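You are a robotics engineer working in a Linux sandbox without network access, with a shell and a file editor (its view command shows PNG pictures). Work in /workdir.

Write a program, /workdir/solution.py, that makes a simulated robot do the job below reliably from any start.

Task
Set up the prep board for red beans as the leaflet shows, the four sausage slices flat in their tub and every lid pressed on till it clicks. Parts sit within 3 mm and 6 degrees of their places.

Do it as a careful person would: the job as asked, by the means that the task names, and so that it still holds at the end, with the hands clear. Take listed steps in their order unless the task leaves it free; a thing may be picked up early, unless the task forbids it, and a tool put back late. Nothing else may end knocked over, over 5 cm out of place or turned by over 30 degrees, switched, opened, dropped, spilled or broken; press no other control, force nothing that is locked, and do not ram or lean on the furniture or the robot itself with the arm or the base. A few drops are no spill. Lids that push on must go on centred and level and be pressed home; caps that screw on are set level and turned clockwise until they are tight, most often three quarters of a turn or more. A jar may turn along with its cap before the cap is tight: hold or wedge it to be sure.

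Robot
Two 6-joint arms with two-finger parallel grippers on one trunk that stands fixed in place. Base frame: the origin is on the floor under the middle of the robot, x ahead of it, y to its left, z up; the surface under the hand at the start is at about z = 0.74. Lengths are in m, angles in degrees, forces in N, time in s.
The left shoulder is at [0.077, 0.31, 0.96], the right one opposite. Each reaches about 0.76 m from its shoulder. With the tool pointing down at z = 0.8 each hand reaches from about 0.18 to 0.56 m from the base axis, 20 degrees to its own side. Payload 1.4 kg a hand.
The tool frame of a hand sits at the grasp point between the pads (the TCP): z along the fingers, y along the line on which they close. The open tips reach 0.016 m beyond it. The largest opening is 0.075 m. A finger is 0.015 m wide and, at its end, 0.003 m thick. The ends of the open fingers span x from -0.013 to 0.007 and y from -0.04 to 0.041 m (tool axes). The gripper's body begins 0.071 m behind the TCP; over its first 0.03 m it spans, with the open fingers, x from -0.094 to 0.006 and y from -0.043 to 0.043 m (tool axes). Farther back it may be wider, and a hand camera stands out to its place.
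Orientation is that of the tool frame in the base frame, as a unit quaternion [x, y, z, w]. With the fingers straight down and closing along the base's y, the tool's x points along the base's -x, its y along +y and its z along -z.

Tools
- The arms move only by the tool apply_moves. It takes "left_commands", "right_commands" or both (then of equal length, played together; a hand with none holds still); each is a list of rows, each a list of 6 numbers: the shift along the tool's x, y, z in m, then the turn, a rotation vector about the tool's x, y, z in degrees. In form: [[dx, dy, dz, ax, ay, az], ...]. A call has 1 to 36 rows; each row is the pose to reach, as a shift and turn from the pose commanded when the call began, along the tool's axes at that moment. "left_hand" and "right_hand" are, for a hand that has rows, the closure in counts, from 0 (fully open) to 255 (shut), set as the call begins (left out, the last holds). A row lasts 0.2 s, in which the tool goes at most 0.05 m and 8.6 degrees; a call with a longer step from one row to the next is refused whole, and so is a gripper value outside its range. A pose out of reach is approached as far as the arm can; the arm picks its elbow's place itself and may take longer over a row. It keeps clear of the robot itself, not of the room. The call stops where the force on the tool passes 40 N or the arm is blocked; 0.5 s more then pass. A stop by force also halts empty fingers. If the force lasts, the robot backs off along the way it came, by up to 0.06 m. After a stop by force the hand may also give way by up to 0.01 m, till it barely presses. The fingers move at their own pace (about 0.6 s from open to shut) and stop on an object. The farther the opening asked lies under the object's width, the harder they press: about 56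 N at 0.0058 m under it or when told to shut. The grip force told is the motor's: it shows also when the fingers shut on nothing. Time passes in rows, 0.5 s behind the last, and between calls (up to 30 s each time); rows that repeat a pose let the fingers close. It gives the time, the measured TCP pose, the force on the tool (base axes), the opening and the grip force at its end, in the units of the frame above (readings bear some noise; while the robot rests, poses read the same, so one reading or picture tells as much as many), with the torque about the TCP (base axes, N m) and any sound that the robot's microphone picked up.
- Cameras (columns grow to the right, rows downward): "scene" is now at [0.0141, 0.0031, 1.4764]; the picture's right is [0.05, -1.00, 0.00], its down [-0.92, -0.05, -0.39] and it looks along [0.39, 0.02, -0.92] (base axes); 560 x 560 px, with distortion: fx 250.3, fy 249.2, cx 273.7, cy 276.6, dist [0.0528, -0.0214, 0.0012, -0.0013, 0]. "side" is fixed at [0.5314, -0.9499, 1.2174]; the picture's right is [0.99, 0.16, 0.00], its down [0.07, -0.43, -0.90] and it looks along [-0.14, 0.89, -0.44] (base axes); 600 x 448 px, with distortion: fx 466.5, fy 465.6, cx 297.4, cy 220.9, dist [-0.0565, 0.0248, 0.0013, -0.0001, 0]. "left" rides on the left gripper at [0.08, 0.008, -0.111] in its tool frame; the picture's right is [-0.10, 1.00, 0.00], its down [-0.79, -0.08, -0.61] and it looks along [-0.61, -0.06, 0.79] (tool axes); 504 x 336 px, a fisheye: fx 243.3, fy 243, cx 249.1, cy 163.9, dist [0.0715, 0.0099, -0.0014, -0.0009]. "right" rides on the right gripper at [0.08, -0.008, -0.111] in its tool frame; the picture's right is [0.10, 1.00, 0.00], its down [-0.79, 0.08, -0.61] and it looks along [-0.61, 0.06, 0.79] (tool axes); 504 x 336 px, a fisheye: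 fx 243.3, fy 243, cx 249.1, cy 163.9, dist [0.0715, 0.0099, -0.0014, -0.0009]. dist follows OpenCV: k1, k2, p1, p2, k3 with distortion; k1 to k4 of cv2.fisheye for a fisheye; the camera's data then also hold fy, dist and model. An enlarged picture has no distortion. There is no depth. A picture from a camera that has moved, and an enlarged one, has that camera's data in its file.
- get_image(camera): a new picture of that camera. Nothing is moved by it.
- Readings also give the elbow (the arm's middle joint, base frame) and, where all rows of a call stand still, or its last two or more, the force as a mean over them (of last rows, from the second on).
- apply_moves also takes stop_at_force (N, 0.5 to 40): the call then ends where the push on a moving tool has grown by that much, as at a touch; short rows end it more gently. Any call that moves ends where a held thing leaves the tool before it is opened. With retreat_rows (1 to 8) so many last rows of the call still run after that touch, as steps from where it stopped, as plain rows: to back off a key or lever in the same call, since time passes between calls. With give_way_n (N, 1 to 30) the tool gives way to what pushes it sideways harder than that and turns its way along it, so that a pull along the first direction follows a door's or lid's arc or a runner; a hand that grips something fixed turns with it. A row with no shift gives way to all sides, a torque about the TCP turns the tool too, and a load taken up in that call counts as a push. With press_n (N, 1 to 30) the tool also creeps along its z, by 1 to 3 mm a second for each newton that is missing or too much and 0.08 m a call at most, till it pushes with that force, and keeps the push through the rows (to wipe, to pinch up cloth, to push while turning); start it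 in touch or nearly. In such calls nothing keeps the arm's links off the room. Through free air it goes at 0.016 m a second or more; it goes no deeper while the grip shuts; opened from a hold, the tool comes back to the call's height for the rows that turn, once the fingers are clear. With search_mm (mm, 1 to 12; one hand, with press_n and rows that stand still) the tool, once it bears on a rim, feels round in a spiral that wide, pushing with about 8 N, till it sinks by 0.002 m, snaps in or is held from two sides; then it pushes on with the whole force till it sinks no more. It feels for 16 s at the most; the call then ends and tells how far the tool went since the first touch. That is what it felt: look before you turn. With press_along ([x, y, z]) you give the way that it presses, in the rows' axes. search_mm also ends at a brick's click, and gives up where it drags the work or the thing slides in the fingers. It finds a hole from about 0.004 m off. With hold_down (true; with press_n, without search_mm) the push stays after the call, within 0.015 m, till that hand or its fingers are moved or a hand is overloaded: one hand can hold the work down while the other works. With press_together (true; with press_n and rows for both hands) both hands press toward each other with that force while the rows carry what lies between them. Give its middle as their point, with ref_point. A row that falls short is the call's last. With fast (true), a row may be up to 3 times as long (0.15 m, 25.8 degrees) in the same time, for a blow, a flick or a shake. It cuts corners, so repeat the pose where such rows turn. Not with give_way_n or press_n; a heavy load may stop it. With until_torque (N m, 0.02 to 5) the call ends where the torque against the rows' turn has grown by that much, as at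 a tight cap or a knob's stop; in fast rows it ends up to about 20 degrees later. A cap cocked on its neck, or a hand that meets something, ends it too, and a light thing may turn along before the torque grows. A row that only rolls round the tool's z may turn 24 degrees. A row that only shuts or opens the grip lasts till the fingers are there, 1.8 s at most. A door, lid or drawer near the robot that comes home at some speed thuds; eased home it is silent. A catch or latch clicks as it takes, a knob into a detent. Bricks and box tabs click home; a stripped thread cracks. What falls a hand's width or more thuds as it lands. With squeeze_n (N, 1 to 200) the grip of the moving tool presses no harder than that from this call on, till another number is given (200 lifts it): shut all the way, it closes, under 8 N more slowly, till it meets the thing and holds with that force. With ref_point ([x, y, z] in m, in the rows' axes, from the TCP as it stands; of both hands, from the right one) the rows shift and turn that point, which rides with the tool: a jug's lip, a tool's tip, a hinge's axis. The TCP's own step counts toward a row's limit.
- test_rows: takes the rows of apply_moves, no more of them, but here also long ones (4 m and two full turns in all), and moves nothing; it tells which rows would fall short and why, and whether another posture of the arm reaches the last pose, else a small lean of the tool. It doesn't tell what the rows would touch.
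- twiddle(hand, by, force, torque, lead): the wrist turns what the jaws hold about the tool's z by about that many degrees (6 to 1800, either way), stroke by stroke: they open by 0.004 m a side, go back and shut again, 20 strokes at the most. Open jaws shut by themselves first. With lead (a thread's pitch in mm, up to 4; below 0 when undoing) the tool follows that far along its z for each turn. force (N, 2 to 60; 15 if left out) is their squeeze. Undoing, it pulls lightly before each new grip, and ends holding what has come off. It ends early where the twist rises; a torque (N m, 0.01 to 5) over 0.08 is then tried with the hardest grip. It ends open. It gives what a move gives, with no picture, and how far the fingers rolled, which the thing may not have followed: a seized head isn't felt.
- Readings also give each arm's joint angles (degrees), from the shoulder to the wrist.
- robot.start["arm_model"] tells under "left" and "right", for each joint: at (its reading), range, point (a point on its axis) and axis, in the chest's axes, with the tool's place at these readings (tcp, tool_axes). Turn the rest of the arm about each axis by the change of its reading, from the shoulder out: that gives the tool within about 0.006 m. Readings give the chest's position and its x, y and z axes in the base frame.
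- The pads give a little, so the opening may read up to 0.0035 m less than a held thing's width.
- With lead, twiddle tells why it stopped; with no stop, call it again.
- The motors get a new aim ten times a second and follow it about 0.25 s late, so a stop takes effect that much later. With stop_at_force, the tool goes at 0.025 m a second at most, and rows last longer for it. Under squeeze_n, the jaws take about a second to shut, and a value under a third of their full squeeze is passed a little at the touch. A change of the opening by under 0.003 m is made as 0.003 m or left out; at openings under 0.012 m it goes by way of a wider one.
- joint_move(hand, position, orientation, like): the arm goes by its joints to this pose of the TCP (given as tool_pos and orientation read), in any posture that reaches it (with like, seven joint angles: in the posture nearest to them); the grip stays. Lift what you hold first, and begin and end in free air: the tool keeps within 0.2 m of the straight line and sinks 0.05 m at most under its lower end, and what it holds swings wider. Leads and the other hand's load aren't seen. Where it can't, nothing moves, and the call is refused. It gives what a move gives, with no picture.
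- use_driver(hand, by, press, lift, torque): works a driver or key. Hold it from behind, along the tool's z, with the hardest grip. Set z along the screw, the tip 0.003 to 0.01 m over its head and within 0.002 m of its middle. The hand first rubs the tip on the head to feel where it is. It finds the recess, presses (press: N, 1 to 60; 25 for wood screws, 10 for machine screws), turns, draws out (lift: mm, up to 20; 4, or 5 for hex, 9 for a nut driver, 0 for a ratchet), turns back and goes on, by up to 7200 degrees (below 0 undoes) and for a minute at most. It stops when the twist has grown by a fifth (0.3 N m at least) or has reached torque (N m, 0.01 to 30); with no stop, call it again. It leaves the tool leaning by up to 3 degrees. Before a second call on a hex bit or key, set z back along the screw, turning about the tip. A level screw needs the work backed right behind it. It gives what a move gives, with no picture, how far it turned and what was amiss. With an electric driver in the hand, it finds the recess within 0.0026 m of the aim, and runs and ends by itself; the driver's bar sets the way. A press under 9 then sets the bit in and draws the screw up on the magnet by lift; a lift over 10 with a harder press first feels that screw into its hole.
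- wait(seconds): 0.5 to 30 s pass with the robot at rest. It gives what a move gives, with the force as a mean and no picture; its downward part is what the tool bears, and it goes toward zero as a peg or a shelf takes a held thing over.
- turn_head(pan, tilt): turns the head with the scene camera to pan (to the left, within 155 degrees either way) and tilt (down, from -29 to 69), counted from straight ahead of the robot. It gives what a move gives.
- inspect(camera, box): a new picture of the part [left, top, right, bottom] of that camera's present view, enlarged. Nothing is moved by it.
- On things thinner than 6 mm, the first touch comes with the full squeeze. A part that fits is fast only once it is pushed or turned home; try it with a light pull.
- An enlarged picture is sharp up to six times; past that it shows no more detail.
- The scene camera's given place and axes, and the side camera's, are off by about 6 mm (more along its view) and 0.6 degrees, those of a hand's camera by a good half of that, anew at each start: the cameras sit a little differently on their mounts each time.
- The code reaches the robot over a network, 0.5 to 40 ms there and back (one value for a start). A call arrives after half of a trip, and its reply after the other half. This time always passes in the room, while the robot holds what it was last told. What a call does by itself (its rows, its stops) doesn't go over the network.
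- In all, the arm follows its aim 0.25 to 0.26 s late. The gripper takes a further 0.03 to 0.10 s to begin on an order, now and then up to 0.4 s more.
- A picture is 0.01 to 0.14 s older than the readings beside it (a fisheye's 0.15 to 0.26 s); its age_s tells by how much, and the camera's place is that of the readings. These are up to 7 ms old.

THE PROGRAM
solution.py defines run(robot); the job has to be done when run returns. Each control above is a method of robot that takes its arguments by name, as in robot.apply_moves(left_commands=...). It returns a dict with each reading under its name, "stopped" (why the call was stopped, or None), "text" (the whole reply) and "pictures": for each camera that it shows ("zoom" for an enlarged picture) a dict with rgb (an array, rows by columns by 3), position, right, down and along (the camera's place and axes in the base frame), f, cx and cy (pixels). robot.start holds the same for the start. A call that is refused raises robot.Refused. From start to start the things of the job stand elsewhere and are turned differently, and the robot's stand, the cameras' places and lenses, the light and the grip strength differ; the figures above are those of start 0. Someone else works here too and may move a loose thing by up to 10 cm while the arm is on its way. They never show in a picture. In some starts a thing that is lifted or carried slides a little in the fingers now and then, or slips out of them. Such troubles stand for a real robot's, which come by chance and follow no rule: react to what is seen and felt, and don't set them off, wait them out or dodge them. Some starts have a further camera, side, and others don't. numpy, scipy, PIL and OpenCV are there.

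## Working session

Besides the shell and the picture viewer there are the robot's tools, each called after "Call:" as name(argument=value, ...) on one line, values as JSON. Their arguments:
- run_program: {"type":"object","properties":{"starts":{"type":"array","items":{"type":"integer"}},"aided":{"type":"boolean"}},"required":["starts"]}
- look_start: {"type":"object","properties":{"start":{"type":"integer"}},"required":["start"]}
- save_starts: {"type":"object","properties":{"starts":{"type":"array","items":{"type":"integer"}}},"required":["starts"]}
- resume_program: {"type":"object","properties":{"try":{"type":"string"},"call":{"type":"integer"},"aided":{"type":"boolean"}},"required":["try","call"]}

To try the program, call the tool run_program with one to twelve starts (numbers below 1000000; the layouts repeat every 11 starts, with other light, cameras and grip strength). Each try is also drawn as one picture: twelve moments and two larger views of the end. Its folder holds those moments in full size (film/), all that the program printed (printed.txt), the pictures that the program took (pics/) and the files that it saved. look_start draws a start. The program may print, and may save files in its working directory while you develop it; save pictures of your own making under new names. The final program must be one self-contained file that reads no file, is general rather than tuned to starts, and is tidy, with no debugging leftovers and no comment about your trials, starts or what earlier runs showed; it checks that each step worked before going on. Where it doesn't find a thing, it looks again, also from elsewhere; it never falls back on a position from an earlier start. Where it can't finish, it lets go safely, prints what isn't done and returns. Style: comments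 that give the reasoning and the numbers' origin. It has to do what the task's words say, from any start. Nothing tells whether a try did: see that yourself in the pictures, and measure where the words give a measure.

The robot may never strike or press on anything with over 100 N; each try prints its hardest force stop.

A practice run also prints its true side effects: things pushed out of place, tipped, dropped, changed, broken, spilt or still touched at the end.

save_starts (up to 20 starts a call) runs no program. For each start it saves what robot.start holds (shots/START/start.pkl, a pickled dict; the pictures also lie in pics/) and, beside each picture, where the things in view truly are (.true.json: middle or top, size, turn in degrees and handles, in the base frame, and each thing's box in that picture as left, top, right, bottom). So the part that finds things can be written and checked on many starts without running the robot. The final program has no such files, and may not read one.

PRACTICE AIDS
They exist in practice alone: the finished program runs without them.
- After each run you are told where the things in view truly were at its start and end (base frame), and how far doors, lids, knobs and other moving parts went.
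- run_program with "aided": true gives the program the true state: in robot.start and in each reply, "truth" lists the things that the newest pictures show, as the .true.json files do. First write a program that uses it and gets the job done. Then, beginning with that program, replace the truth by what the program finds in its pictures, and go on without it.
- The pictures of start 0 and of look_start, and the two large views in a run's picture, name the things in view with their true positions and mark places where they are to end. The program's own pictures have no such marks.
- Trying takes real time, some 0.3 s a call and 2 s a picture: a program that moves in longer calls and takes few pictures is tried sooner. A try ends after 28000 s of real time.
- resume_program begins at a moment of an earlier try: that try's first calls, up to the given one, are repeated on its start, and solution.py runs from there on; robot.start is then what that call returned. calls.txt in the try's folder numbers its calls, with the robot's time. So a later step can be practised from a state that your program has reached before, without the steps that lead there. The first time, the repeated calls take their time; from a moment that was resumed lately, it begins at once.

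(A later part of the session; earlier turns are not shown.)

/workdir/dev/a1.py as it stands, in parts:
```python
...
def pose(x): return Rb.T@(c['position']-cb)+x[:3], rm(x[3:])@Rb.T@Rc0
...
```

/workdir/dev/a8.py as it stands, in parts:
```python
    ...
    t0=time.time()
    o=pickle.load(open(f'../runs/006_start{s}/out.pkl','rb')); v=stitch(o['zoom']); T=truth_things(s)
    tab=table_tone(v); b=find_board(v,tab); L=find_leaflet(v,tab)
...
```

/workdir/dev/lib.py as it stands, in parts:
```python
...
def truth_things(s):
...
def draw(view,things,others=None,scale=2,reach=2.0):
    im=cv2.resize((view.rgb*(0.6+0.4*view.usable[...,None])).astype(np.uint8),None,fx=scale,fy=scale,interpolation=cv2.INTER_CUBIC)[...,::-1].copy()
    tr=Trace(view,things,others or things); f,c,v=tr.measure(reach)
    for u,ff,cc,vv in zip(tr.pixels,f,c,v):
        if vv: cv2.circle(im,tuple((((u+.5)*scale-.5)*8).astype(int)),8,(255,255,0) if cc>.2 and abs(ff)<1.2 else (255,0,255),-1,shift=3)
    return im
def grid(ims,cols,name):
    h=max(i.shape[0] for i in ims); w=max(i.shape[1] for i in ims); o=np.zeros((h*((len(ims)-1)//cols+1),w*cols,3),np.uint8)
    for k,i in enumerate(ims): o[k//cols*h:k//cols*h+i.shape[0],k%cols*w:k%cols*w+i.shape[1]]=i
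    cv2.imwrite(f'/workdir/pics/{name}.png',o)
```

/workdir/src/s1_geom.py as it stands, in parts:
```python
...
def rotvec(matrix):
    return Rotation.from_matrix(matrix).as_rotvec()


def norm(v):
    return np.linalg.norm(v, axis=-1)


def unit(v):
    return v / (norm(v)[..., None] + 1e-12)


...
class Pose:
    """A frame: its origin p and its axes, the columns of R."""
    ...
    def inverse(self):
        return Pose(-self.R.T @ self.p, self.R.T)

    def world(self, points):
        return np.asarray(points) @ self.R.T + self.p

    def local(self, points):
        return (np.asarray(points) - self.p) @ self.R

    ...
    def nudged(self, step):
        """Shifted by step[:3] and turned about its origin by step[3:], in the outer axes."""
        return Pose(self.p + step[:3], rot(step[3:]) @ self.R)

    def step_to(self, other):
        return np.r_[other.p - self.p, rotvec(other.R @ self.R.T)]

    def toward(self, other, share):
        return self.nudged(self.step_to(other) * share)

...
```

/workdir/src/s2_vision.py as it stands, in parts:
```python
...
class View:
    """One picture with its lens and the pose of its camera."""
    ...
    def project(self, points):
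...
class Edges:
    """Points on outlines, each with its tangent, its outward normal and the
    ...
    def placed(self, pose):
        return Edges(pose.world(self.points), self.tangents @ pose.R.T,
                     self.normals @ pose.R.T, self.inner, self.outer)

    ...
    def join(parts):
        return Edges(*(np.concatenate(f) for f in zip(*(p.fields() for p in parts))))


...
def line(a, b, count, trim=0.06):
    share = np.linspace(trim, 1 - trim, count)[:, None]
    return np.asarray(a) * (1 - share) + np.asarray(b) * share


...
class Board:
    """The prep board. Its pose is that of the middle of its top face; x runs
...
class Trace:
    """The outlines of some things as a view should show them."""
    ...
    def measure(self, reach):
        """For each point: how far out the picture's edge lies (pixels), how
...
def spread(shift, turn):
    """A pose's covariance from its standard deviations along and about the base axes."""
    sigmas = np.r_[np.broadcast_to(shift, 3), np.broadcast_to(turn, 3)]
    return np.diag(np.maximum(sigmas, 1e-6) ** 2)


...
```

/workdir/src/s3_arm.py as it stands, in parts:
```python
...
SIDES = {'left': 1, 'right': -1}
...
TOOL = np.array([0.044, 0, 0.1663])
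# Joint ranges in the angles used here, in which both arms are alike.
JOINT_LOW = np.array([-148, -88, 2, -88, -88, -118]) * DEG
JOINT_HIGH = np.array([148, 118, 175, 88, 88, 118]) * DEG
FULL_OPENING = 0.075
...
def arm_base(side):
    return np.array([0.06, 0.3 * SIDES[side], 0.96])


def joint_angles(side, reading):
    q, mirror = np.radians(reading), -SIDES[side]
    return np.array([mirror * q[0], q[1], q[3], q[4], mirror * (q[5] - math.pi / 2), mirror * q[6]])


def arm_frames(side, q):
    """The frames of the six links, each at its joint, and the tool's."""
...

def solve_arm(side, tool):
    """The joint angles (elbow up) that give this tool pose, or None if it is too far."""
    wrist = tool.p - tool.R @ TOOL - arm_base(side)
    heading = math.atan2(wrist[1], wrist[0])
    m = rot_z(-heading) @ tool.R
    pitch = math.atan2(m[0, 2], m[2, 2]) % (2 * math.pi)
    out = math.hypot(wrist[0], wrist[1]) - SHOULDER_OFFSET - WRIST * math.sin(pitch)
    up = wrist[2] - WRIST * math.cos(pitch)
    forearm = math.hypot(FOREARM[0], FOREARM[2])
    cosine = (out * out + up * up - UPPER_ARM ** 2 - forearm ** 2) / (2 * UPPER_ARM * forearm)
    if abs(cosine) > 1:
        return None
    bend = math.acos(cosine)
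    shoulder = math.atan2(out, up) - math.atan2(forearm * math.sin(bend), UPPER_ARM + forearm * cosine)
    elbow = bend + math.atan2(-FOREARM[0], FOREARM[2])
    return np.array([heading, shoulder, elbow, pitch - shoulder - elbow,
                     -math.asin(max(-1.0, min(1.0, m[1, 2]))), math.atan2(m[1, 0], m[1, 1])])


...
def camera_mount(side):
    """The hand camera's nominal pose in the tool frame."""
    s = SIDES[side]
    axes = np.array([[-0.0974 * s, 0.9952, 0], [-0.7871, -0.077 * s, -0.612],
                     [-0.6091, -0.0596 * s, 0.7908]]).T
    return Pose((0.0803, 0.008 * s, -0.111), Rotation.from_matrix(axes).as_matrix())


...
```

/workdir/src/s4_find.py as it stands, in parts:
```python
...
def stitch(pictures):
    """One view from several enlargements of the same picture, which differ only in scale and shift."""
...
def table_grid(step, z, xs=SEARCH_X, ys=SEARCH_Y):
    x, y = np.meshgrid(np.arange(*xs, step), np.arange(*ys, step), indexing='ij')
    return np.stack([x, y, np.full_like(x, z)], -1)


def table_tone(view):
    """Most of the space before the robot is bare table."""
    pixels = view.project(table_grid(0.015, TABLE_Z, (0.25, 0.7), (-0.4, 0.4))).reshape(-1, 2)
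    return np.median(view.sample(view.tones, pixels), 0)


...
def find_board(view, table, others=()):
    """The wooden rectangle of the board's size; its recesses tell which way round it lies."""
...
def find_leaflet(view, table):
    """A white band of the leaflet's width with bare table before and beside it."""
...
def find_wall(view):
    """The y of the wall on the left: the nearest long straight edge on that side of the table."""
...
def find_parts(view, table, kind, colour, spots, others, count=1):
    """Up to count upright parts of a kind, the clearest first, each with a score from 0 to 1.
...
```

View /workdir/start0/pics/000_scene.png

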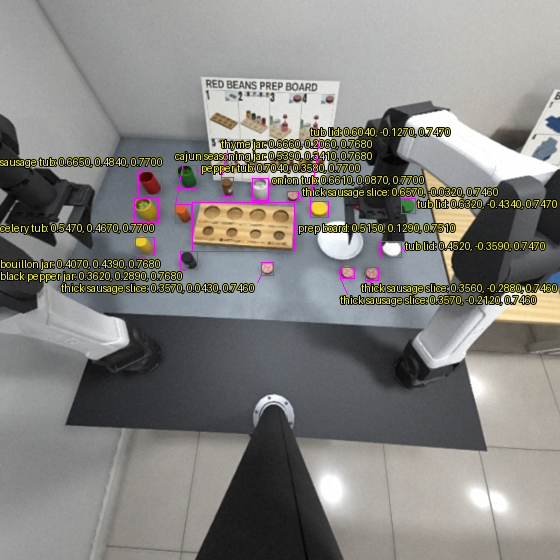

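View /workdir/start0/pics/000_side.png

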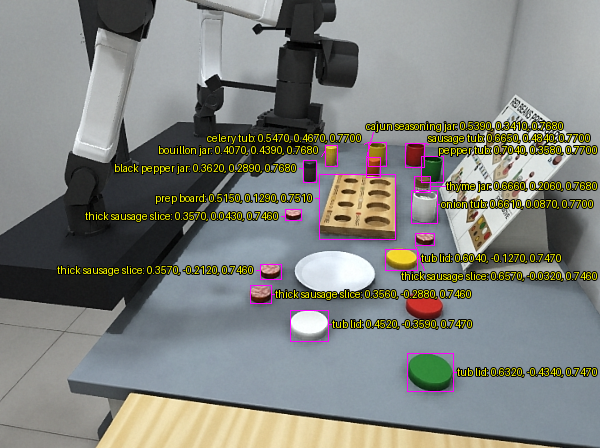

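```bash
cd /workdir/dev; cat > a9.py <<'E'
from lib import *
KINDS=[('plate','white',1)]+[('tub',c,1) for c in Board.ROWS['tub'][3]]+[('jar',c,1) for c in Board.ROWS['jar'][3]]+[('lid',c,1) for c in Board.ROWS['tub'][3]]+[('slice','meat',4)]
ims=[];LAY=[]
for s in range(11):
    o=pickle.load(open(f'../runs/006_start{s}/out.pkl','rb')); v=stitch(o['zoom']); T=truth_things(s)
    tab=table_tone(v); b=find_board(v,tab); L=find_leaflet(v,tab)
    spots=table_grid(.003,TABLE_Z).reshape(-1,3); ls=L.pose.local(spots); spots=spots[((ls[:,0]<0)|(abs(ls[:,1])>L.HALF_WIDTH))&(np.abs(b.pose.local(spots)[:,:2])>b.HALF).any(1)]
    found=[]
    for k,c,n in KINDS:
        r=find_parts(v,tab,k,c,spots,[b,L],n); found+=[p for q,p in r[:n]]
    wall=find_wall(View(o['full']))
    LAY.append(dict(board=(b.pose.p,b.pose.R),leaf=(L.pose.p,L.pose.R),wall=wall,parts=[(p.kind,p.colour,p.pose.p) for p in found]))
    im=np.full((330,600,3),200,np.uint8); px=lambda p:(int((0.8-p[1])*375),int((0.88-p[0])*375))
    cv2.fillConvexPoly(im,np.array([px(b.pose.world(np.r_[b.HALF*q,0])) for q in ((1,1),(-1,1),(-1,-1),(1,-1))]),(90,170,220))
    for k,(y,r,_,cs) in b.ROWS.items():
        for x in b.COLUMNS: cv2.circle(im,px(b.pose.world([x,y,0])),int(r*375),(0,0,0),1)
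    cv2.circle(im,px(b.pose.world([.12,.042,0])),3,(0,0,255),-1)
    cv2.line(im,px(L.pose.world([0,-.213,0])),px(L.pose.world([0,.213,0])),(255,255,255),3); cv2.line(im,px([0,wall]),px([1,wall]),(0,0,0),2)
    C=dict(red=(0,0,220),green=(0,140,0),yellow=(0,220,230),white=(255,255,255),orange=(0,130,255),black=(0,0,0),brown=(30,70,120),meat=(160,160,255))
    for p in found:
        cv2.circle(im,px(p.pose.p),int(p.radius*375),C[p.colour],-1); cv2.putText(im,p.kind[0].upper(),(px(p.pose.p)[0]-4,px(p.pose.p)[1]+4),0,.4,(255,0,0))
    for sd in SIDES:
        for r in (.5,.62,.7): cv2.circle(im,px(arm_base(sd)),int(r*375),(120,120,120),1)
    cv2.putText(im,str(s),(5,300),0,1,(0,0,0),2); ims.append(im)
grid(ims,3,'a'); pickle.dump(LAY,open('lay.pkl','wb'))
ims=[]
for s in (0,3,7):
    o=pickle.load(open(f'../runs/006_start{s}/out.pkl','rb'))
    for h in SIDES: ims.append(o[h]['rgb'][...,::-1])
grid(ims,3,'b')
E
python3 a9.py
```

```text
(no output)
```

View /workdir/pics/a.png

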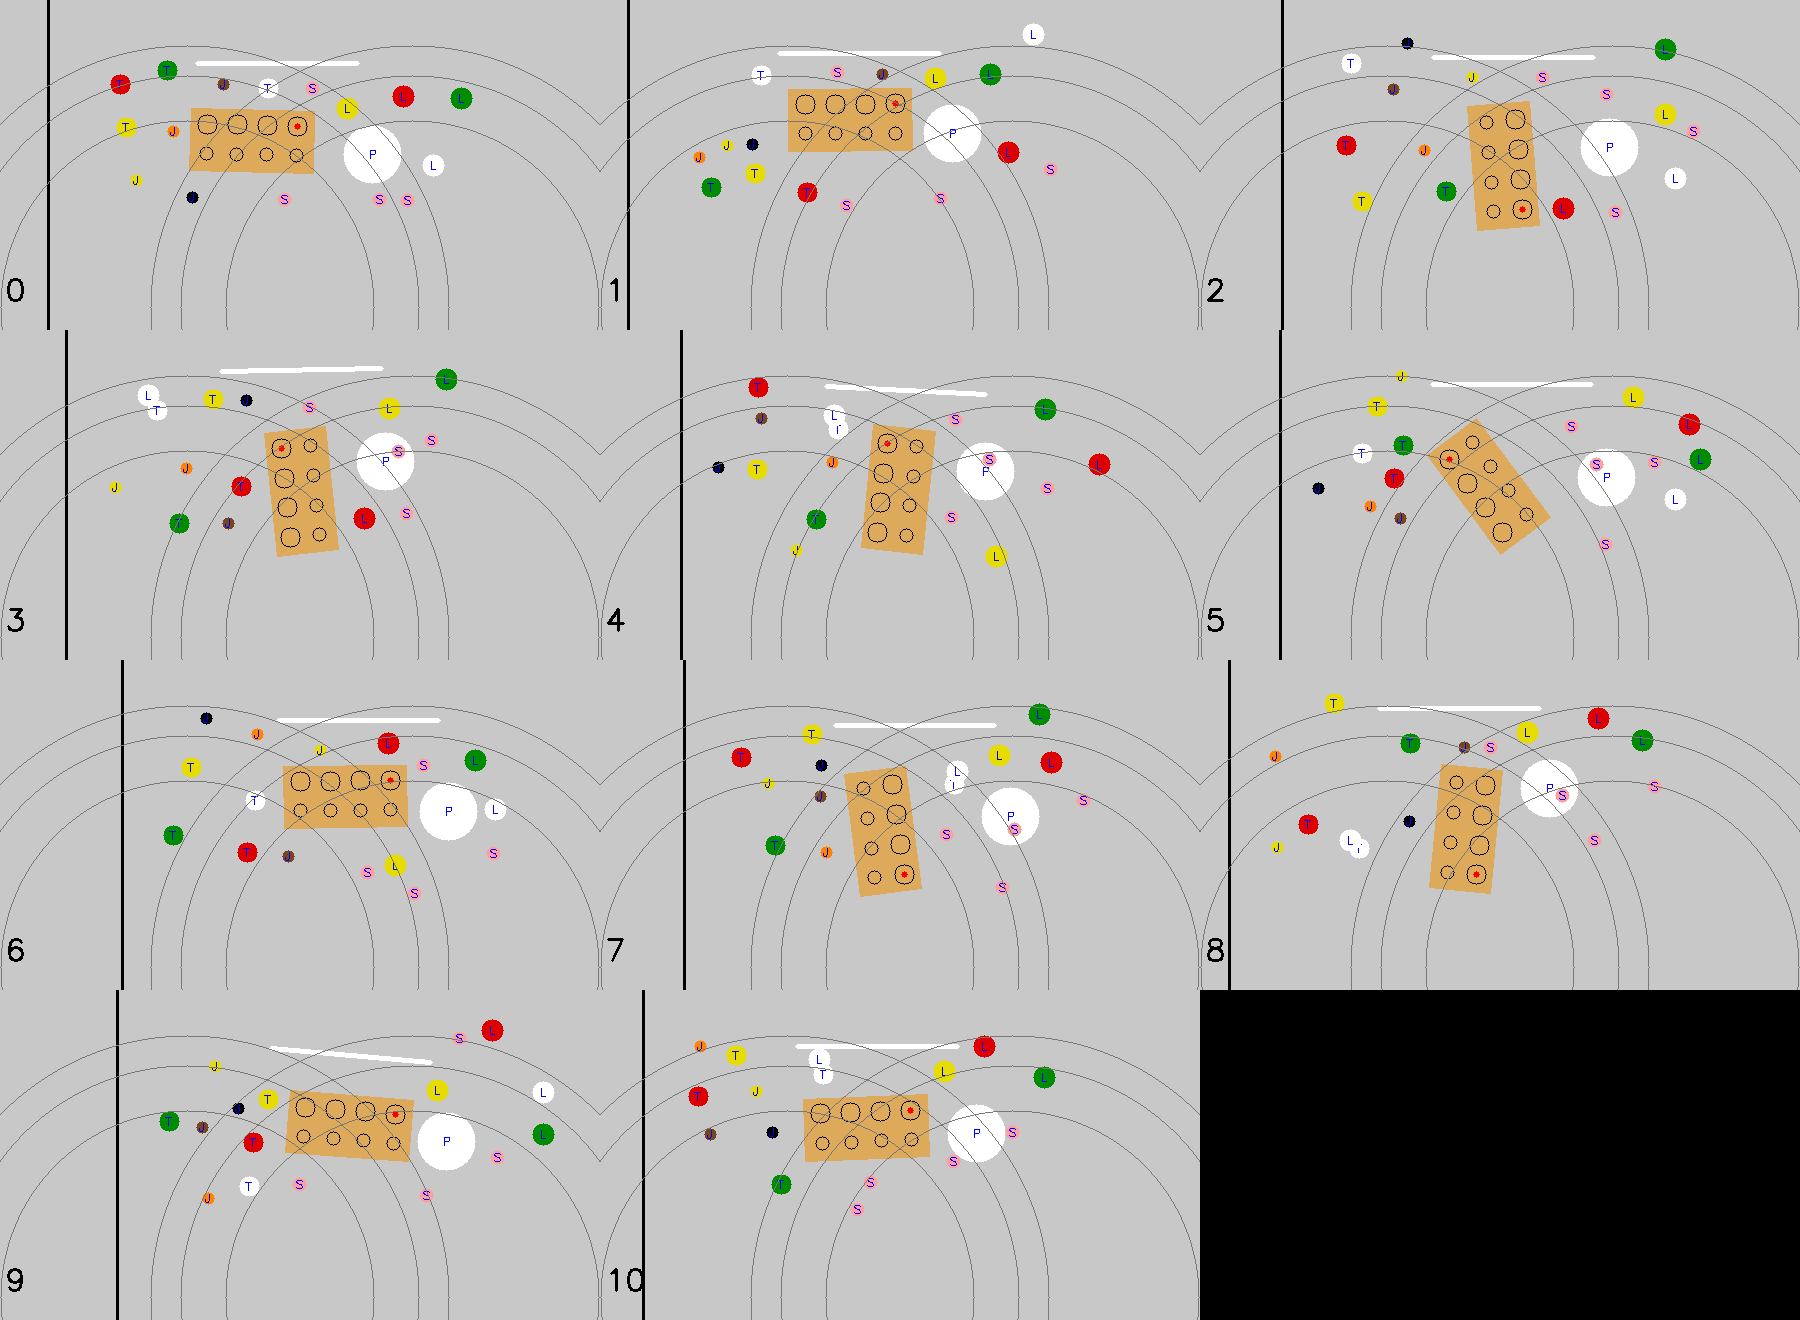

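View /workdir/pics/b.png

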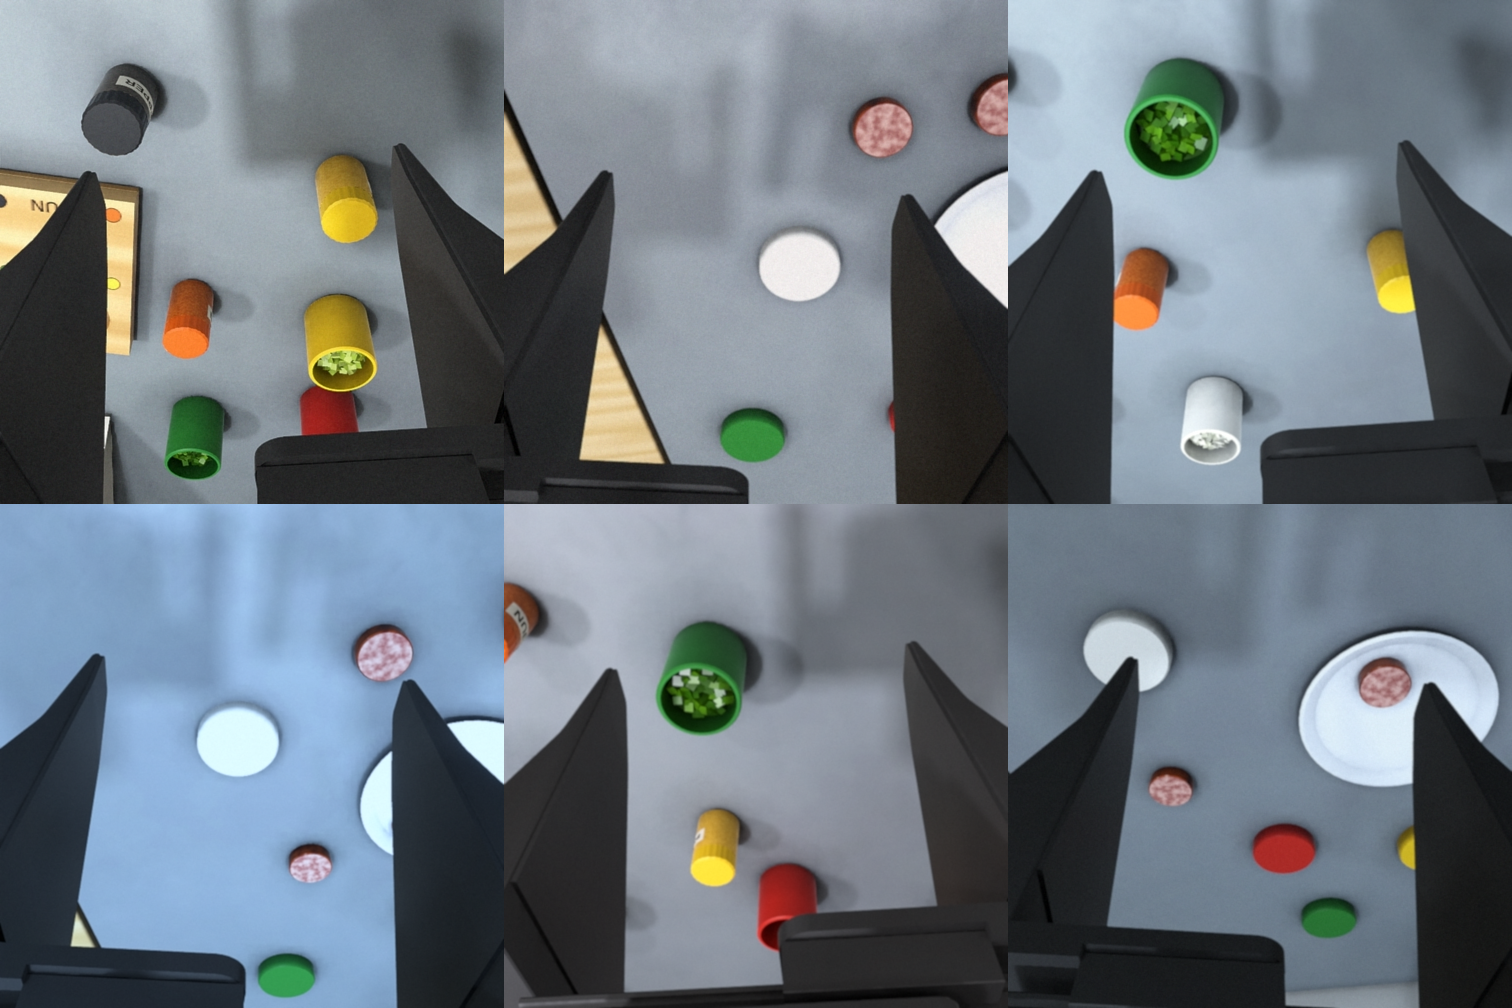

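```bash
cd /workdir/dev; cat > a10.py <<'E'
from lib import *
import matplotlib
E
python3 -c "import matplotlib; print(matplotlib.__version__)"; cat > a10.py <<'E'
from lib import *
for s in (0,1,2,3,12):
    st=pickle.load(open(f'../shots/{s}/start.pkl','rb'))
    for h in SIDES:
        T=Pose(st[h+'_tool_pos'],Rotation.from_quat(st[h+'_orientation']).as_matrix()); v=View(st['pictures'][h])
        print(s,h,np.round(camera_mount(h).step_to(T.inverse()@v.stated)*[1e3,1e3,1e3,57,57,57],2),v.focal,st[h+'_width'],st[h+'_tool_pos'])
print(st.keys()); print(st['left_orientation'],st['left_joint angles'])
ims=[]
for s in (0,3,7):
    o=pickle.load(open(f'../runs/006_start{s}/out.pkl','rb'))
    for h in ('left',):
        v=View(o[h],camera_mount(h)); im=cv2.resize(np.clip(255*(v.rgb/255.)**.5,0,255).astype(np.uint8),None,fx=1.3,fy=1.3)[...,::-1].copy()
        for sg in (1,-1):
            P=[(0.007,sg*.0375,-.055),(0.007,sg*.0375,.016),(-.008,sg*.0375,.016),(-.05,sg*.0375,-.024)]
            cv2.polylines(im,[(v.project(np.array(P))*1.3).astype(np.int32)],False,(0,0,255))
        ims.append(im)
grid(ims,3,'a')
E
python3 a10.py
```

```text
0 left [-1.07  1.09 -0.28 -0.09  0.05  0.1 ] [243.3 243. ] 0.075 [0.2717, 0.447, 1.0136]
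0 right [ 0.31 -0.13 -0.09 -0.08 -0.02  0.04] [243.3 243. ] 0.075 [0.3433, -0.1951, 0.9616]
1 left [ 1.53 -0.42 -0.27  0.02 -0.01  0.07] [243.3 243. ] 0.075 [0.3508, 0.1801, 0.9615]
1 right [-0.27 -0.09 -0.07  0.12 -0.01  0.14] [243.3 243. ] 0.075 [0.2589, -0.0862, 1.015]
2 left [-1.33  0.66  0.02  0.05 -0.02 -0.2 ] [243.3 243. ] 0.075 [0.2871, 0.42, 0.9599]
2 right [ 0.63 -0.01 -0.05 -0.07  0.03 -0.12] [243.3 243. ] 0.075 [0.2929, -0.1604, 0.9992]
3 left [-0.29  1.19 -0.33 -0.01  0.02  0.03] [243.3 243. ] 0.075 [0.2664, 0.4536, 0.9619]
3 right [ 0.33 -0.23 -0.03 -0.01 -0.06  0.07] [243.3 243. ] 0.075 [0.3545, -0.1737, 0.9628]
12 left [ 0.65 -1.39  0.02 -0.09 -0.02  0.08] [243.3 243. ] 0.0749 [0.2969, 0.1521, 1.0088]
12 right [-0.21  0.57 -0.24 -0.03  0.08  0.03] [243.3 243. ] 0.0749 [0.3107, -0.1218, 0.9621]
dict_keys(['stopped', 'text', 'time', 'left_tool_pos', 'left_orientation', 'left_contact_force', 'left_ft_torque', 'left_width', 'left_grip_force', 'left_joint angles', 'left_elbow', 'right_tool_pos', 'right_orientation', 'right_contact_force', 'right_ft_torque', 'right_width', 'right_grip_force', 'right_joint angles', 'right_elbow', 'chest position', 'chest axes', 'head pan, tilt', 'pictures', 'arm_model'])
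[0.002, 1.0, -0.003, -0.001] [27.7, 10.2, 0.0, 86.9, 82.8, 89.7, 27.4]Traceback (most recent call last):
  File "<string>", line 1, in <module>
    import matplotlib; print(matplotlib.__version__)
    ^^^^^^^^^^^^^^^^^
ModuleNotFoundError: No module named 'matplotlib'
```

View /workdir/pics/a.png

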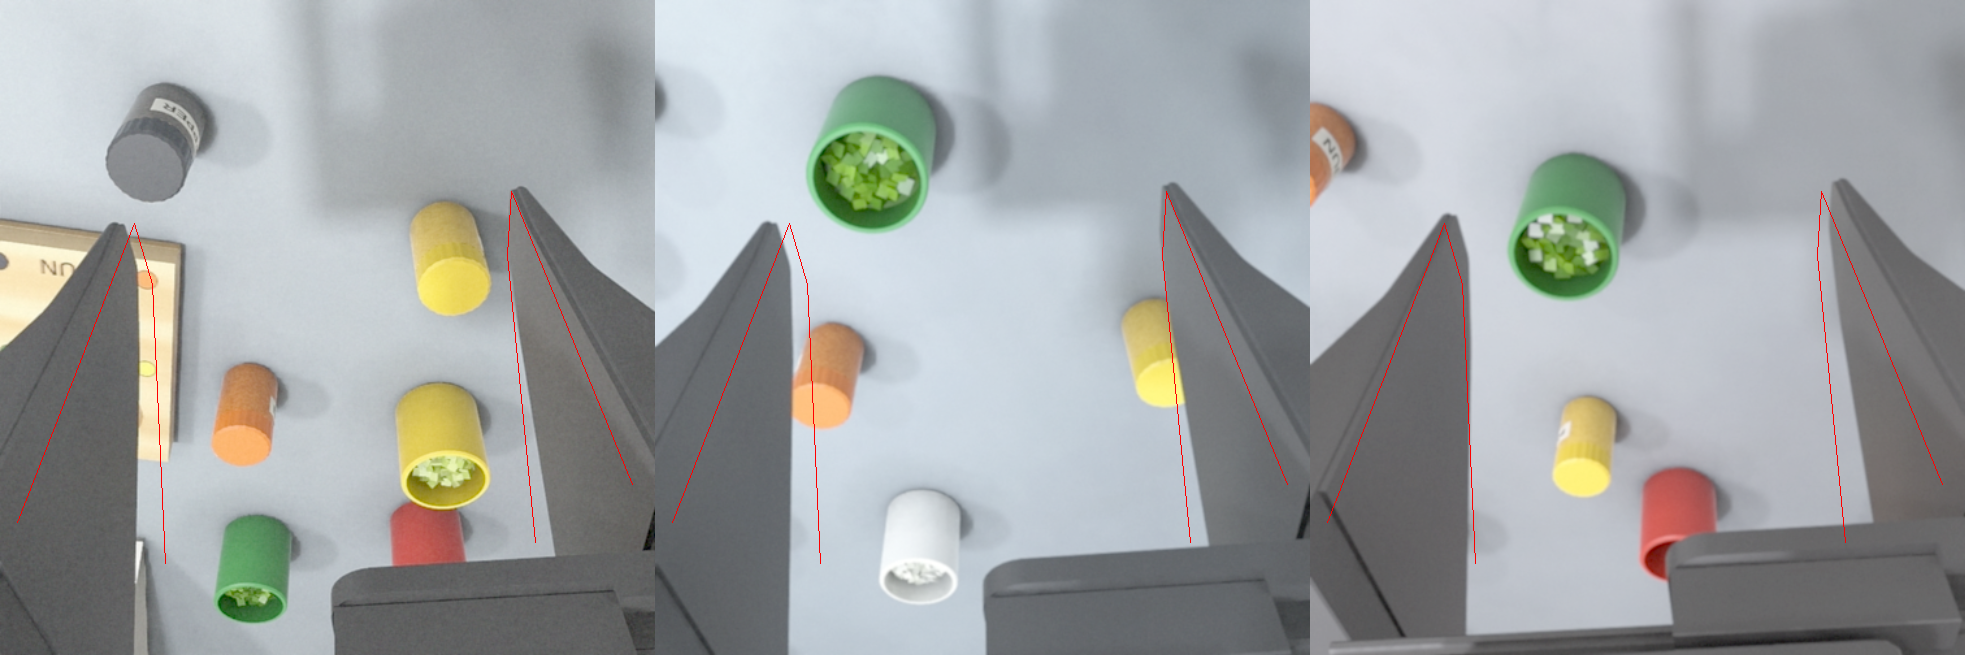

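```bash
cd /workdir/dev; cat > a11.py <<'E'
from lib import *
# non-parametric finger outline: inner edge z(x) at y=op/2; outer edge t(z) at x=.007
XS=np.array([.006,.004,.002,0,-.002,-.004,-.006,-.008,-.010,-.013,-.016,-.02,-.025,-.03,-.035,-.04,-.045])
ZI=np.interp(XS,[-.05,-.007,.007],[-.024,.016,.016])
ZS=np.array([.014,.011,.008,.004,0,-.004,-.008,-.012,-.016,-.02,-.024,-.028,-.032,-.036])
TO=np.interp(ZS,[-.055,-.018,.016],[.02,.008,.003])
DARK=np.array([-1.1,0,0])
class F:
    kind='fingers'; top_tone=DARK
    def __init__(s): s.pose=Pose()
    def edges(s,eye):
        E=[]
        for sg in (1,-1):
            P=np.c_[XS,np.full(len(XS),sg*.0375),ZI]; t=unit(np.gradient(P,axis=0)); n=np.cross(t,[0,1,0]); n*=np.sign(n[:,2:])
            E.append(Edges(P,t,n,DARK))
            P=np.c_[np.full(len(ZS),.007),sg*(.0375+TO),ZS]; t=unit(np.gradient(P,axis=0)); E.append(Edges(P,t,(0,sg,0),DARK))
        return Edges.join(E).placed(s.pose)
V=[]
for s in range(11):
    o=pickle.load(open(f'../runs/006_start{s}/out.pkl','rb'))
    for h in SIDES: V.append((h,View(o[h],camera_mount(h))))
CD=spread(.003,.35*DEG)
for it in range(12):
    A=[];B=[];W=[];M=[];S=[]
    for h,v in V:
        f=F(); v.pose=camera_mount(h)
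        fit=Fit(v,{f:FIXED},[],CD,reach=3*DEG); tr=Trace(v,[f],[]); found,clear,iv=tr.measure(4 if it<6 else 2)
        M.append(camera_mount(h).step_to(v.pose)); S.append(fit.overall)
        e=f.edges(None); idx=[np.argmin(norm(e.points-p)) for p in tr.points]; n=len(XS)+len(ZS)
        for k,i in enumerate(idx):
            j=i%n; sg=1 if i<n else -1
            g=tr.gain[k]@([0,0,1] if j<len(XS) else [0,sg,0]); A.append(j); B.append(found[k]/g); W.append(clear[k])
    A,B,W,M=map(np.array,(A,B,W,M))
    d=np.array([np.median(B[(A==j)&(W>.5)]) if ((A==j)&(W>.5)).sum()>3 else 0 for j in range(len(XS)+len(ZS))])
    ZI=ZI+d[:len(XS)]; TO=TO+d[len(XS):]
    if it in (0,5,11): print(it,'support',np.round(np.mean(S),2),np.round(np.min(S),2),'mean',np.round(M.mean(0)*[1e3,1e3,1e3,57,57,57],2),'sd',np.round(M.std(0)*[1e3,1e3,1e3,57,57,57],2))
print(np.c_[XS,ZI].T*1e3); print(np.c_[ZS,TO].T*1e3); print(np.sqrt(np.diag(fit.doubt[v]))*[1e3,1e3,1e3,57,57,57])
grid([draw(v,[F()],scale=1.2) for h,v in V[:3]],3,'a')
E
python3 a11.py
```

```text
0 support 0.42 0.29 mean [ 0.22 -0.27  1.2  -0.04  0.18  0.04] sd [2.67 2.38 2.72 0.17 0.06 0.12]
5 support 0.72 0.42 mean [ 0.55 -0.41  1.56 -0.09  0.06  0.07] sd [2.74 2.36 3.02 0.17 0.06 0.1 ]
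11 support 0.72 0.42 mean [ 0.57 -0.41  1.59 -0.09  0.05  0.07] sd [2.73 2.36 3.02 0.17 0.06 0.1 ]
[[  6.       4.       2.       0.      -2.      -4.      -6.      -8.     -10.     -13.     -16.     -20.     -25.     -30.     -35.     -40.     -45.    ]
 [ 16.0092  16.3673  16.3522  16.365   16.3511  16.1207  14.465   12.3317  10.0702   6.7256   3.311   -2.6511 -10.2281  -5.3953 -10.0465 -14.6977 -19.3488]]
[[ 14.      11.       8.       4.       0.      -4.      -8.     -12.     -16.     -20.     -24.     -28.     -32.     -36.    ]
 [  2.8493   3.3839   3.9154   4.6337   5.3474   6.0626   6.7811   7.7655   9.4107   8.6486   9.9459  11.2432  12.5405  13.8378]]
[0.4952 0.73   0.4256 0.1939 0.2674 0.2303]
```

View /workdir/pics/a.png

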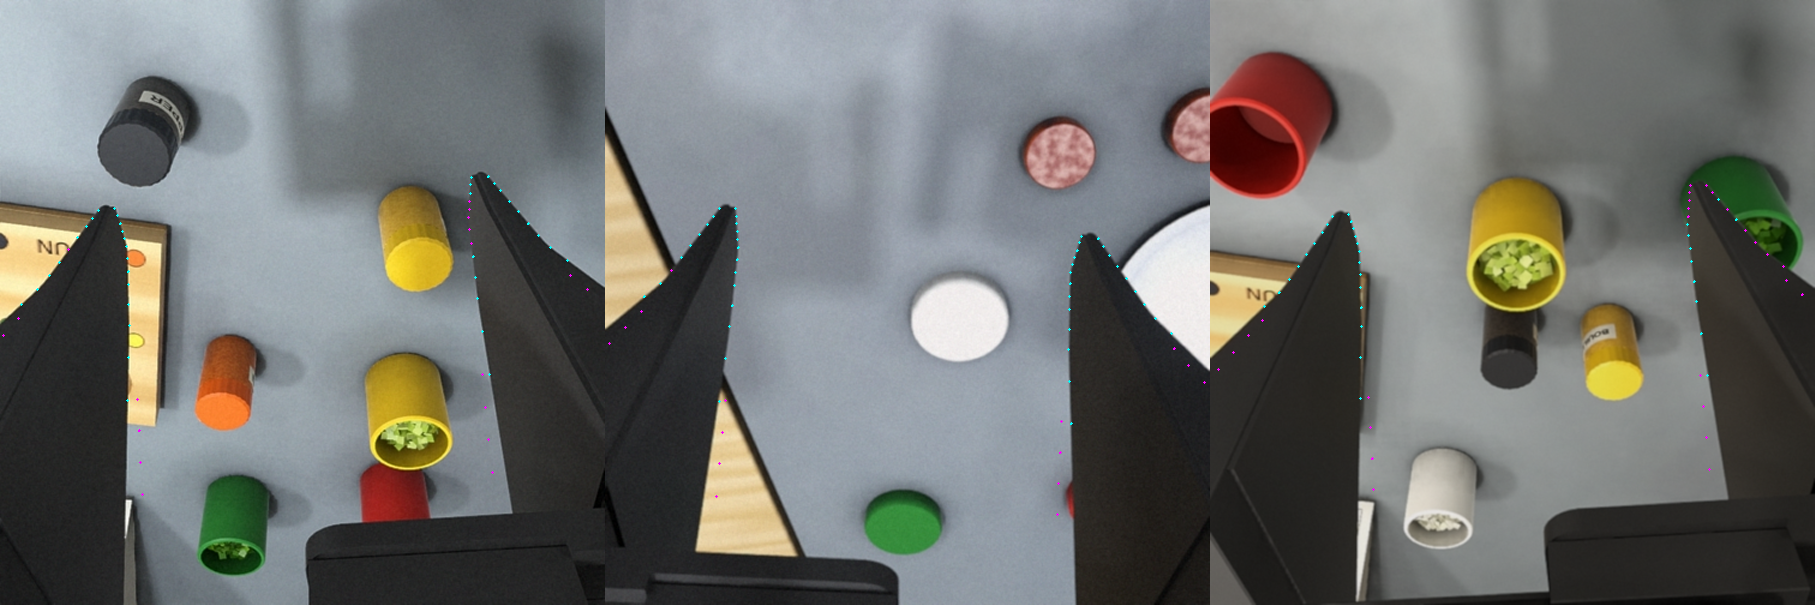

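```bash
cd /workdir/dev; sed -i 's/^ZI=.*/ZI=np.interp(XS,[-.045,-.025,-.016,-.0045,.007],[-.040,-.0102,.0033,.016,.016])/; s/^TO=.*/TO=np.interp(ZS,[-.036,-.016,-.010,.016],[.021,.0094,.0071,.0025])/' a11.py; python3 a11.py
```

```text
0 support 0.83 0.47 mean [ 0.54 -0.45  1.6  -0.08  0.04  0.07] sd [2.73 2.26 3.07 0.18 0.08 0.11]
5 support 0.88 0.76 mean [ 0.44 -0.54  1.84 -0.08  0.02  0.06] sd [2.9  2.2  3.52 0.18 0.08 0.12]
11 support 0.88 0.75 mean [ 0.44 -0.54  1.86 -0.08  0.02  0.06] sd [2.9  2.21 3.52 0.18 0.08 0.12]
[[  6.       4.       2.       0.      -2.      -4.      -6.      -8.     -10.     -13.     -16.     -20.     -25.     -30.     -35.     -40.     -45.    ]
 [ 15.8828  16.2006  16.1919  16.2068  16.1831  15.9639  14.297   12.1475   9.8629   6.49     3.155   -2.8792 -10.5626 -19.6954 -28.5323 -32.8976 -39.8537]]
[[ 14.      11.       8.       4.       0.      -4.      -8.     -12.     -16.     -20.     -24.     -28.     -32.     -36.    ]
 [  2.8382   3.3729   3.9044   4.6314   5.34     6.0582   6.7723   7.7474   9.3936  11.0844  12.7728  16.36    18.68    21.    ]]
[0.4098 0.7476 0.3699 0.1917 0.2267 0.2302]
```

```bash
cd /workdir; python3 - <<'E'
import re
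s=open('src/s3_arm.py').read()
s=s.replace('''def solve_arm(side, tool):
    """The joint angles (elbow up) that give this tool pose, or None if it is too far."""''','''def solve_arm(side, tool):
    """The joint angles (elbow up) that give this tool pose; if it is too far, the elbow is straight."""''')
s=s.replace('''    if abs(cosine) > 1:
        return None
    bend''','''    cosine = max(-1.0, min(1.0, cosine))
    bend''')
s=s.replace('''def joint_angles(side, reading):
    q, mirror = np.radians(reading), -SIDES[side]
    return np.array([mirror * q[0], q[1], q[3], q[4], mirror * (q[5] - math.pi / 2), mirror * q[6]])


''','')
s=s.replace('''# Joint ranges in the angles used here, in which both arms are alike.
JOINT_LOW = np.array([-148, -88, 2, -88, -88, -118]) * DEG
JOINT_HIGH = np.array([148, 118, 175, 88, 88, 118]) * DEG''','''# The joints' ranges less 2 degrees, in angles in which both arms are alike.
# The elbow is straight at 14 degrees; short of 24 it would be hard to steer.
JOINT_LOW = np.array([-146, -86, 24, -86, -86, -116]) * DEG
JOINT_HIGH = np.array([146, 116, 173, 86, 86, 116]) * DEG''')
s+='''class Fingers:
    """The fingers' outline as their own camera sees it, measured in its pictures:
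    the inner face's far edge (x, z) and the front face's outer edge (thickness, z)."""

    kind = 'fingers'
    INNER = ((0.007, 0.0161), (-0.0042, 0.0161), (-0.015, 0.0043), (-0.025, -0.0106))
    OUTER = ((0.0025, 0.016), (0.00715, -0.0105), (0.0128, -0.024))
    TONE = (-1.1, 0, 0)

    def __init__(self, opening):
        self.pose, self.opening = Pose(), opening

    def edges(self, eye):
        parts = []
        for sign in (1, -1):
            inner = [np.array([x, sign * self.opening / 2, z]) for x, z in self.INNER]
            outer = [np.array([0.007, sign * (self.opening / 2 + t), z]) for t, z in self.OUTER]
            for corners, outward in ((inner, (-0.3, 0, 1)), (outer, (0, sign, 0))):
                for a, b in zip(corners, corners[1:]):
                    parts.append(Edges(line(a, b, 10, 0.12), unit(b - a), outward, self.TONE))
        return Edges.join(parts).placed(self.pose)


def weight_torques(frames):
    """About what torque (N m) the arm's weight puts on its second to fifth joint."""
    masses = ((1.2, (frames[1].p + frames[2].p) / 2), (1.0, (frames[2].p + frames[3].p) / 2),
              (0.45, frames[4].p), (1.0, frames[5].world([0.003, 0, 0.055])))
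    torques = []
    for joint, axis in ((1, 1), (2, 1), (3, 1), (4, 0)):
        lever = sum(mass * (centre - frames[joint].p) for mass, centre in masses[joint - 1:])
        torques.append(9.81 * (lever[0] * frames[joint].R[1, axis] - lever[1] * frames[joint].R[0, axis]))
    return np.array(torques)


class Calibration:
    """Where an arm's hand truly is when it is read at some pose.

    A Kalman filter learns it from the hand camera's views of the things. Its state:
    six joint offsets, four joints' flex under weight (rad per N m), the shift and
    tilt of the arm's base, and a rest that holds only near the last view."""

    OFFSET, FLEX, BASE, REST = slice(0, 6), slice(6, 10), slice(10, 15), slice(15, 21)
    SIGMAS = np.r_[[2.5 * DEG] * 6, 0.001, 0.002, 0.01, 0.01, [0.008] * 3, [0.5 * DEG] * 2,
                   [0.0015] * 3, [0.3 * DEG] * 3]

    def __init__(self, side):
        self.side = side
        self.state = np.zeros(len(self.SIGMAS))
        self.doubt = np.diag(self.SIGMAS ** 2)
        self.last_view = Pose()

    def nearness(self, tool):
        step = self.last_view.step_to(tool)
        return math.exp(-(norm(step[:3]) / 0.25) ** 2 - (norm(step[3:]) / (60 * DEG)) ** 2)

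    def joint_errors(self, q, state):
        return state[self.OFFSET] + np.r_[0, state[self.FLEX] * weight_torques(arm_frames(self.side, q)), 0]

    def base_error(self, state):
        base = Pose(arm_base(self.side))
        return base.nudged(np.r_[state[self.BASE], 0]) @ base.inverse()

    def true_pose(self, reading, state=None):
        state = self.state if state is None else state
        q = solve_arm(self.side, reading)
        tool = self.base_error(state) @ arm_frames(self.side, q + self.joint_errors(q, state))[-1]
        return tool.nudged(state[self.REST] * self.nearness(tool))

    def joints_for(self, tool):
        """The joint readings at which the hand truly is at this pose, or None if out of reach."""
        bare = tool.nudged(-self.state[self.REST] * self.nearness(tool))
        q = solve_arm(self.side, self.base_error(self.state).inverse() @ bare)
        read = q - self.joint_errors(q, self.state)
        inside = (read > JOINT_LOW).all() and (read < JOINT_HIGH).all() and q[2] > JOINT_LOW[2] - 4 * DEG
        return read if inside else None

    def expect(self, reading, mount):
        """The camera's pose and its covariance for a new view."""
        tool = self.true_pose(reading)
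        # Some of the rest is renewed at every view, since repeated views err alike.
        keep = np.ones(len(self.state))
        keep[self.REST] = min(self.nearness(tool), 0.85)
        self.state[self.REST] *= self.nearness(tool)
        self.doubt = self.doubt * np.outer(keep, keep) + np.diag((1 - keep ** 2) * self.SIGMAS ** 2)
        self.last_view = tool
        self.expected = self.true_pose(reading) @ mount
        self.jacobian = np.array([self.expected.step_to(self.true_pose(reading, self.state + step) @ mount)
                                  for step in 1e-5 * np.eye(len(self.state))]).T / 1e-5
        return self.expected, self.jacobian @ self.doubt @ self.jacobian.T

    def learn(self, reading, mount, camera, camera_doubt):
        """Takes over the pose and covariance that a fit has made of the expected ones."""
        before = self.jacobian @ self.doubt @ self.jacobian.T
        gain = self.doubt @ self.jacobian.T @ np.linalg.inv(before)
        for _ in range(3):
            self.state += gain @ (self.true_pose(reading) @ mount).step_to(camera)
            self.last_view = self.true_pose(reading)
        self.doubt = self.doubt + gain @ (camera_doubt - before) @ gain.T


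'''
open('src/s3_arm.py','w').write(s)
E
cat > src/s6_hand.py <<'E'
# ---------------------------------------------------------------------------
# Driving an arm
# ---------------------------------------------------------------------------

# Steps per row of 0.2 s; apply_moves allows 0.05 m and 8.6 degrees.
BRISK, GENTLE, CREEP = 0.035, 0.01, 0.003
ROW_TURN = 7 * DEG
MOST_ROWS = 36


class Trouble(Exception):
    """A step has not gone as planned."""


class Hand:
    """One arm with its gripper and camera. All poses given to it are true ones."""

    def __init__(self, robot, side):
        self.robot, self.side = robot, side
        self.calibration = Calibration(side)
        self.mount, self.mount_doubt = camera_mount(side), spread(0.003, 0.35 * DEG)
        self.held, self.in_hand = None, None
        self.read(robot.start)
        self.command = self.reading

    def read(self, reply):
        side = self.side
        self.reply = reply
        self.reading = Pose(reply[f'{side}_tool_pos'], Rotation.from_quat(reply[f'{side}_orientation']).as_matrix())
        self.opening = reply[f'{side}_width']
        self.force = np.array(reply[f'{side}_contact_force'])

    @property
    def pose(self):
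        return self.calibration.true_pose(self.reading)

    def command_for(self, pose):
        q = self.calibration.joints_for(pose)
        if q is None:
            raise Trouble(f'the {self.side} arm cannot reach {pose.p.round(3)}')
        return arm_frames(self.side, q)[-1]

    def send(self, commands, opening=None, **options):
        """Runs rows to these commanded poses; returns why they were stopped, or None."""
        if opening is not None:
            options[f'{self.side}_hand'] = int(round(255 * (1 - opening / FULL_OPENING)))
        for first in range(0, len(commands), MOST_ROWS):
            batch = commands[first:first + MOST_ROWS]
            steps = [self.command.inverse() @ pose for pose in batch]
            rows = [[*step.p, *np.degrees(rotvec(step.R))] for step in steps]
            self.read(self.robot.apply_moves(**{f'{self.side}_commands': rows}, **options))
            if self.reply['stopped']:
                self.command = self.reading
                return self.reply['stopped']
            self.command = batch[-1]
        return None

    def follow(self, poses, pace=BRISK, rest=1, **options):
        """Goes through the poses in straight lines, at most pace a row, and stays for rest rows."""
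        commands = [self.command]
        for pose in poses:
            start, end = commands[-1], self.command_for(pose)
            step = start.step_to(end)
            count = math.ceil(max(norm(step[:3]) / pace, norm(step[3:]) / ROW_TURN, 1e-9))
            commands += [start.toward(end, (i + 1) / count) for i in range(count)]
        return self.send(commands[1:] + commands[-1:] * rest, **options)

    def grip(self, opening, rows=4, **options):
        return self.send([self.command] * rows, opening, **options)

    def picture(self, point=None, half=140):
        """The whole picture, or an enlarged one of half pixels round a point."""
        if point is None:
            reply = self.robot.get_image(camera=self.side)
            picture = reply['pictures'][self.side]
        else:
            lens = View(self.robot.start['pictures'][self.side], self.pose @ self.mount)
            middle = np.clip(lens.project(point), half, lens.size - half)
            box = [int(v) for v in np.r_[middle - half, middle + half]]
            picture = self.robot.inspect(camera=self.side, box=box)['pictures']['zoom']
        return View(picture)
E
cd dev; python3 - <<'E'
from lib import *
o=pickle.load(open(f'../runs/006_start3/out.pkl','rb')); v=View(o['left']); print({k:(x if k!='rgb' else 0) for k,x in o['left'].items()})
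st=pickle.load(open(f'../shots/3/start.pkl','rb')); print(st['text'][:1500])
E
cat ../runs/006_start3/calls.txt | cut -c1-200| head -20; ls ../runs/006_start3
```

```text
{'position': array([0.2012, 0.348 , 1.0917]), 'right': array([-0.1547,  0.9879, -0.0022]), 'down': array([0.7846, 0.1242, 0.6074]), 'along': array([ 0.6004,  0.0922, -0.7944]), 'f': 566.0, 'cx': 249.3, 'cy': 235.5, 'age_s': 0.155, 'rgb': 0}
time: 0.0
left_tool_pos: [0.2664, 0.4536, 0.9619]
left_orientation: [-0.002, 1.0, 0.003, -0.002]
left_contact_force: [-0.5, -0.1, 0.6]
left_ft_torque: [-0.01, -0.01, -0.03]
left_width: 0.075
left_grip_force: 0.1
left_joint angles: [-31.2, 4.9, 0.0, 103.5, 71.6, 90.5, -31.0]
left_elbow: [0.0969, 0.3219, 1.223]
right_tool_pos: [0.3545, -0.1737, 0.9628]
right_orientation: [-0.003, 1.0, 0.004, 0.001]
right_contact_force: [-0.4, 0.0, -0.1]
right_ft_torque: [-0.02, 0.01, 0.01]
right_width: 0.075
right_grip_force: 0.1
right_joint angles: [20.3, 19.5, 0.0, 85.6, 74.6, 89.6, 20.1]
right_elbow: [0.161, -0.262, 1.2089]
chest position: [0.0001, 0.0001, 0.96]
chest axes: [[1.0, 0.0, 0.0], [0.0, 1.0, 0.0], [0.0, 0.0, 1.0]]
head pan, tilt: [1.8, 61.5]
1 0.9 s apply_moves
2 2.1 s apply_moves
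3 3.1 s wait
4 3.1 s inspect
5 5.4 s apply_moves
6 6.3 s apply_moves
7 8.1 s apply_moves
8 9.1 s wait
9 9.1 s inspect
10 11.4 s apply_moves
11 12.5 s turn_head
12 13.5 s wait
13 13.5 s get_image
14 13.5 s inspect
15 13.5 s inspect
16 13.5 s inspect
17 13.5 s get_image
calls.txt
film
film.png
out.pkl
pics
printed.txt
solution.py
```

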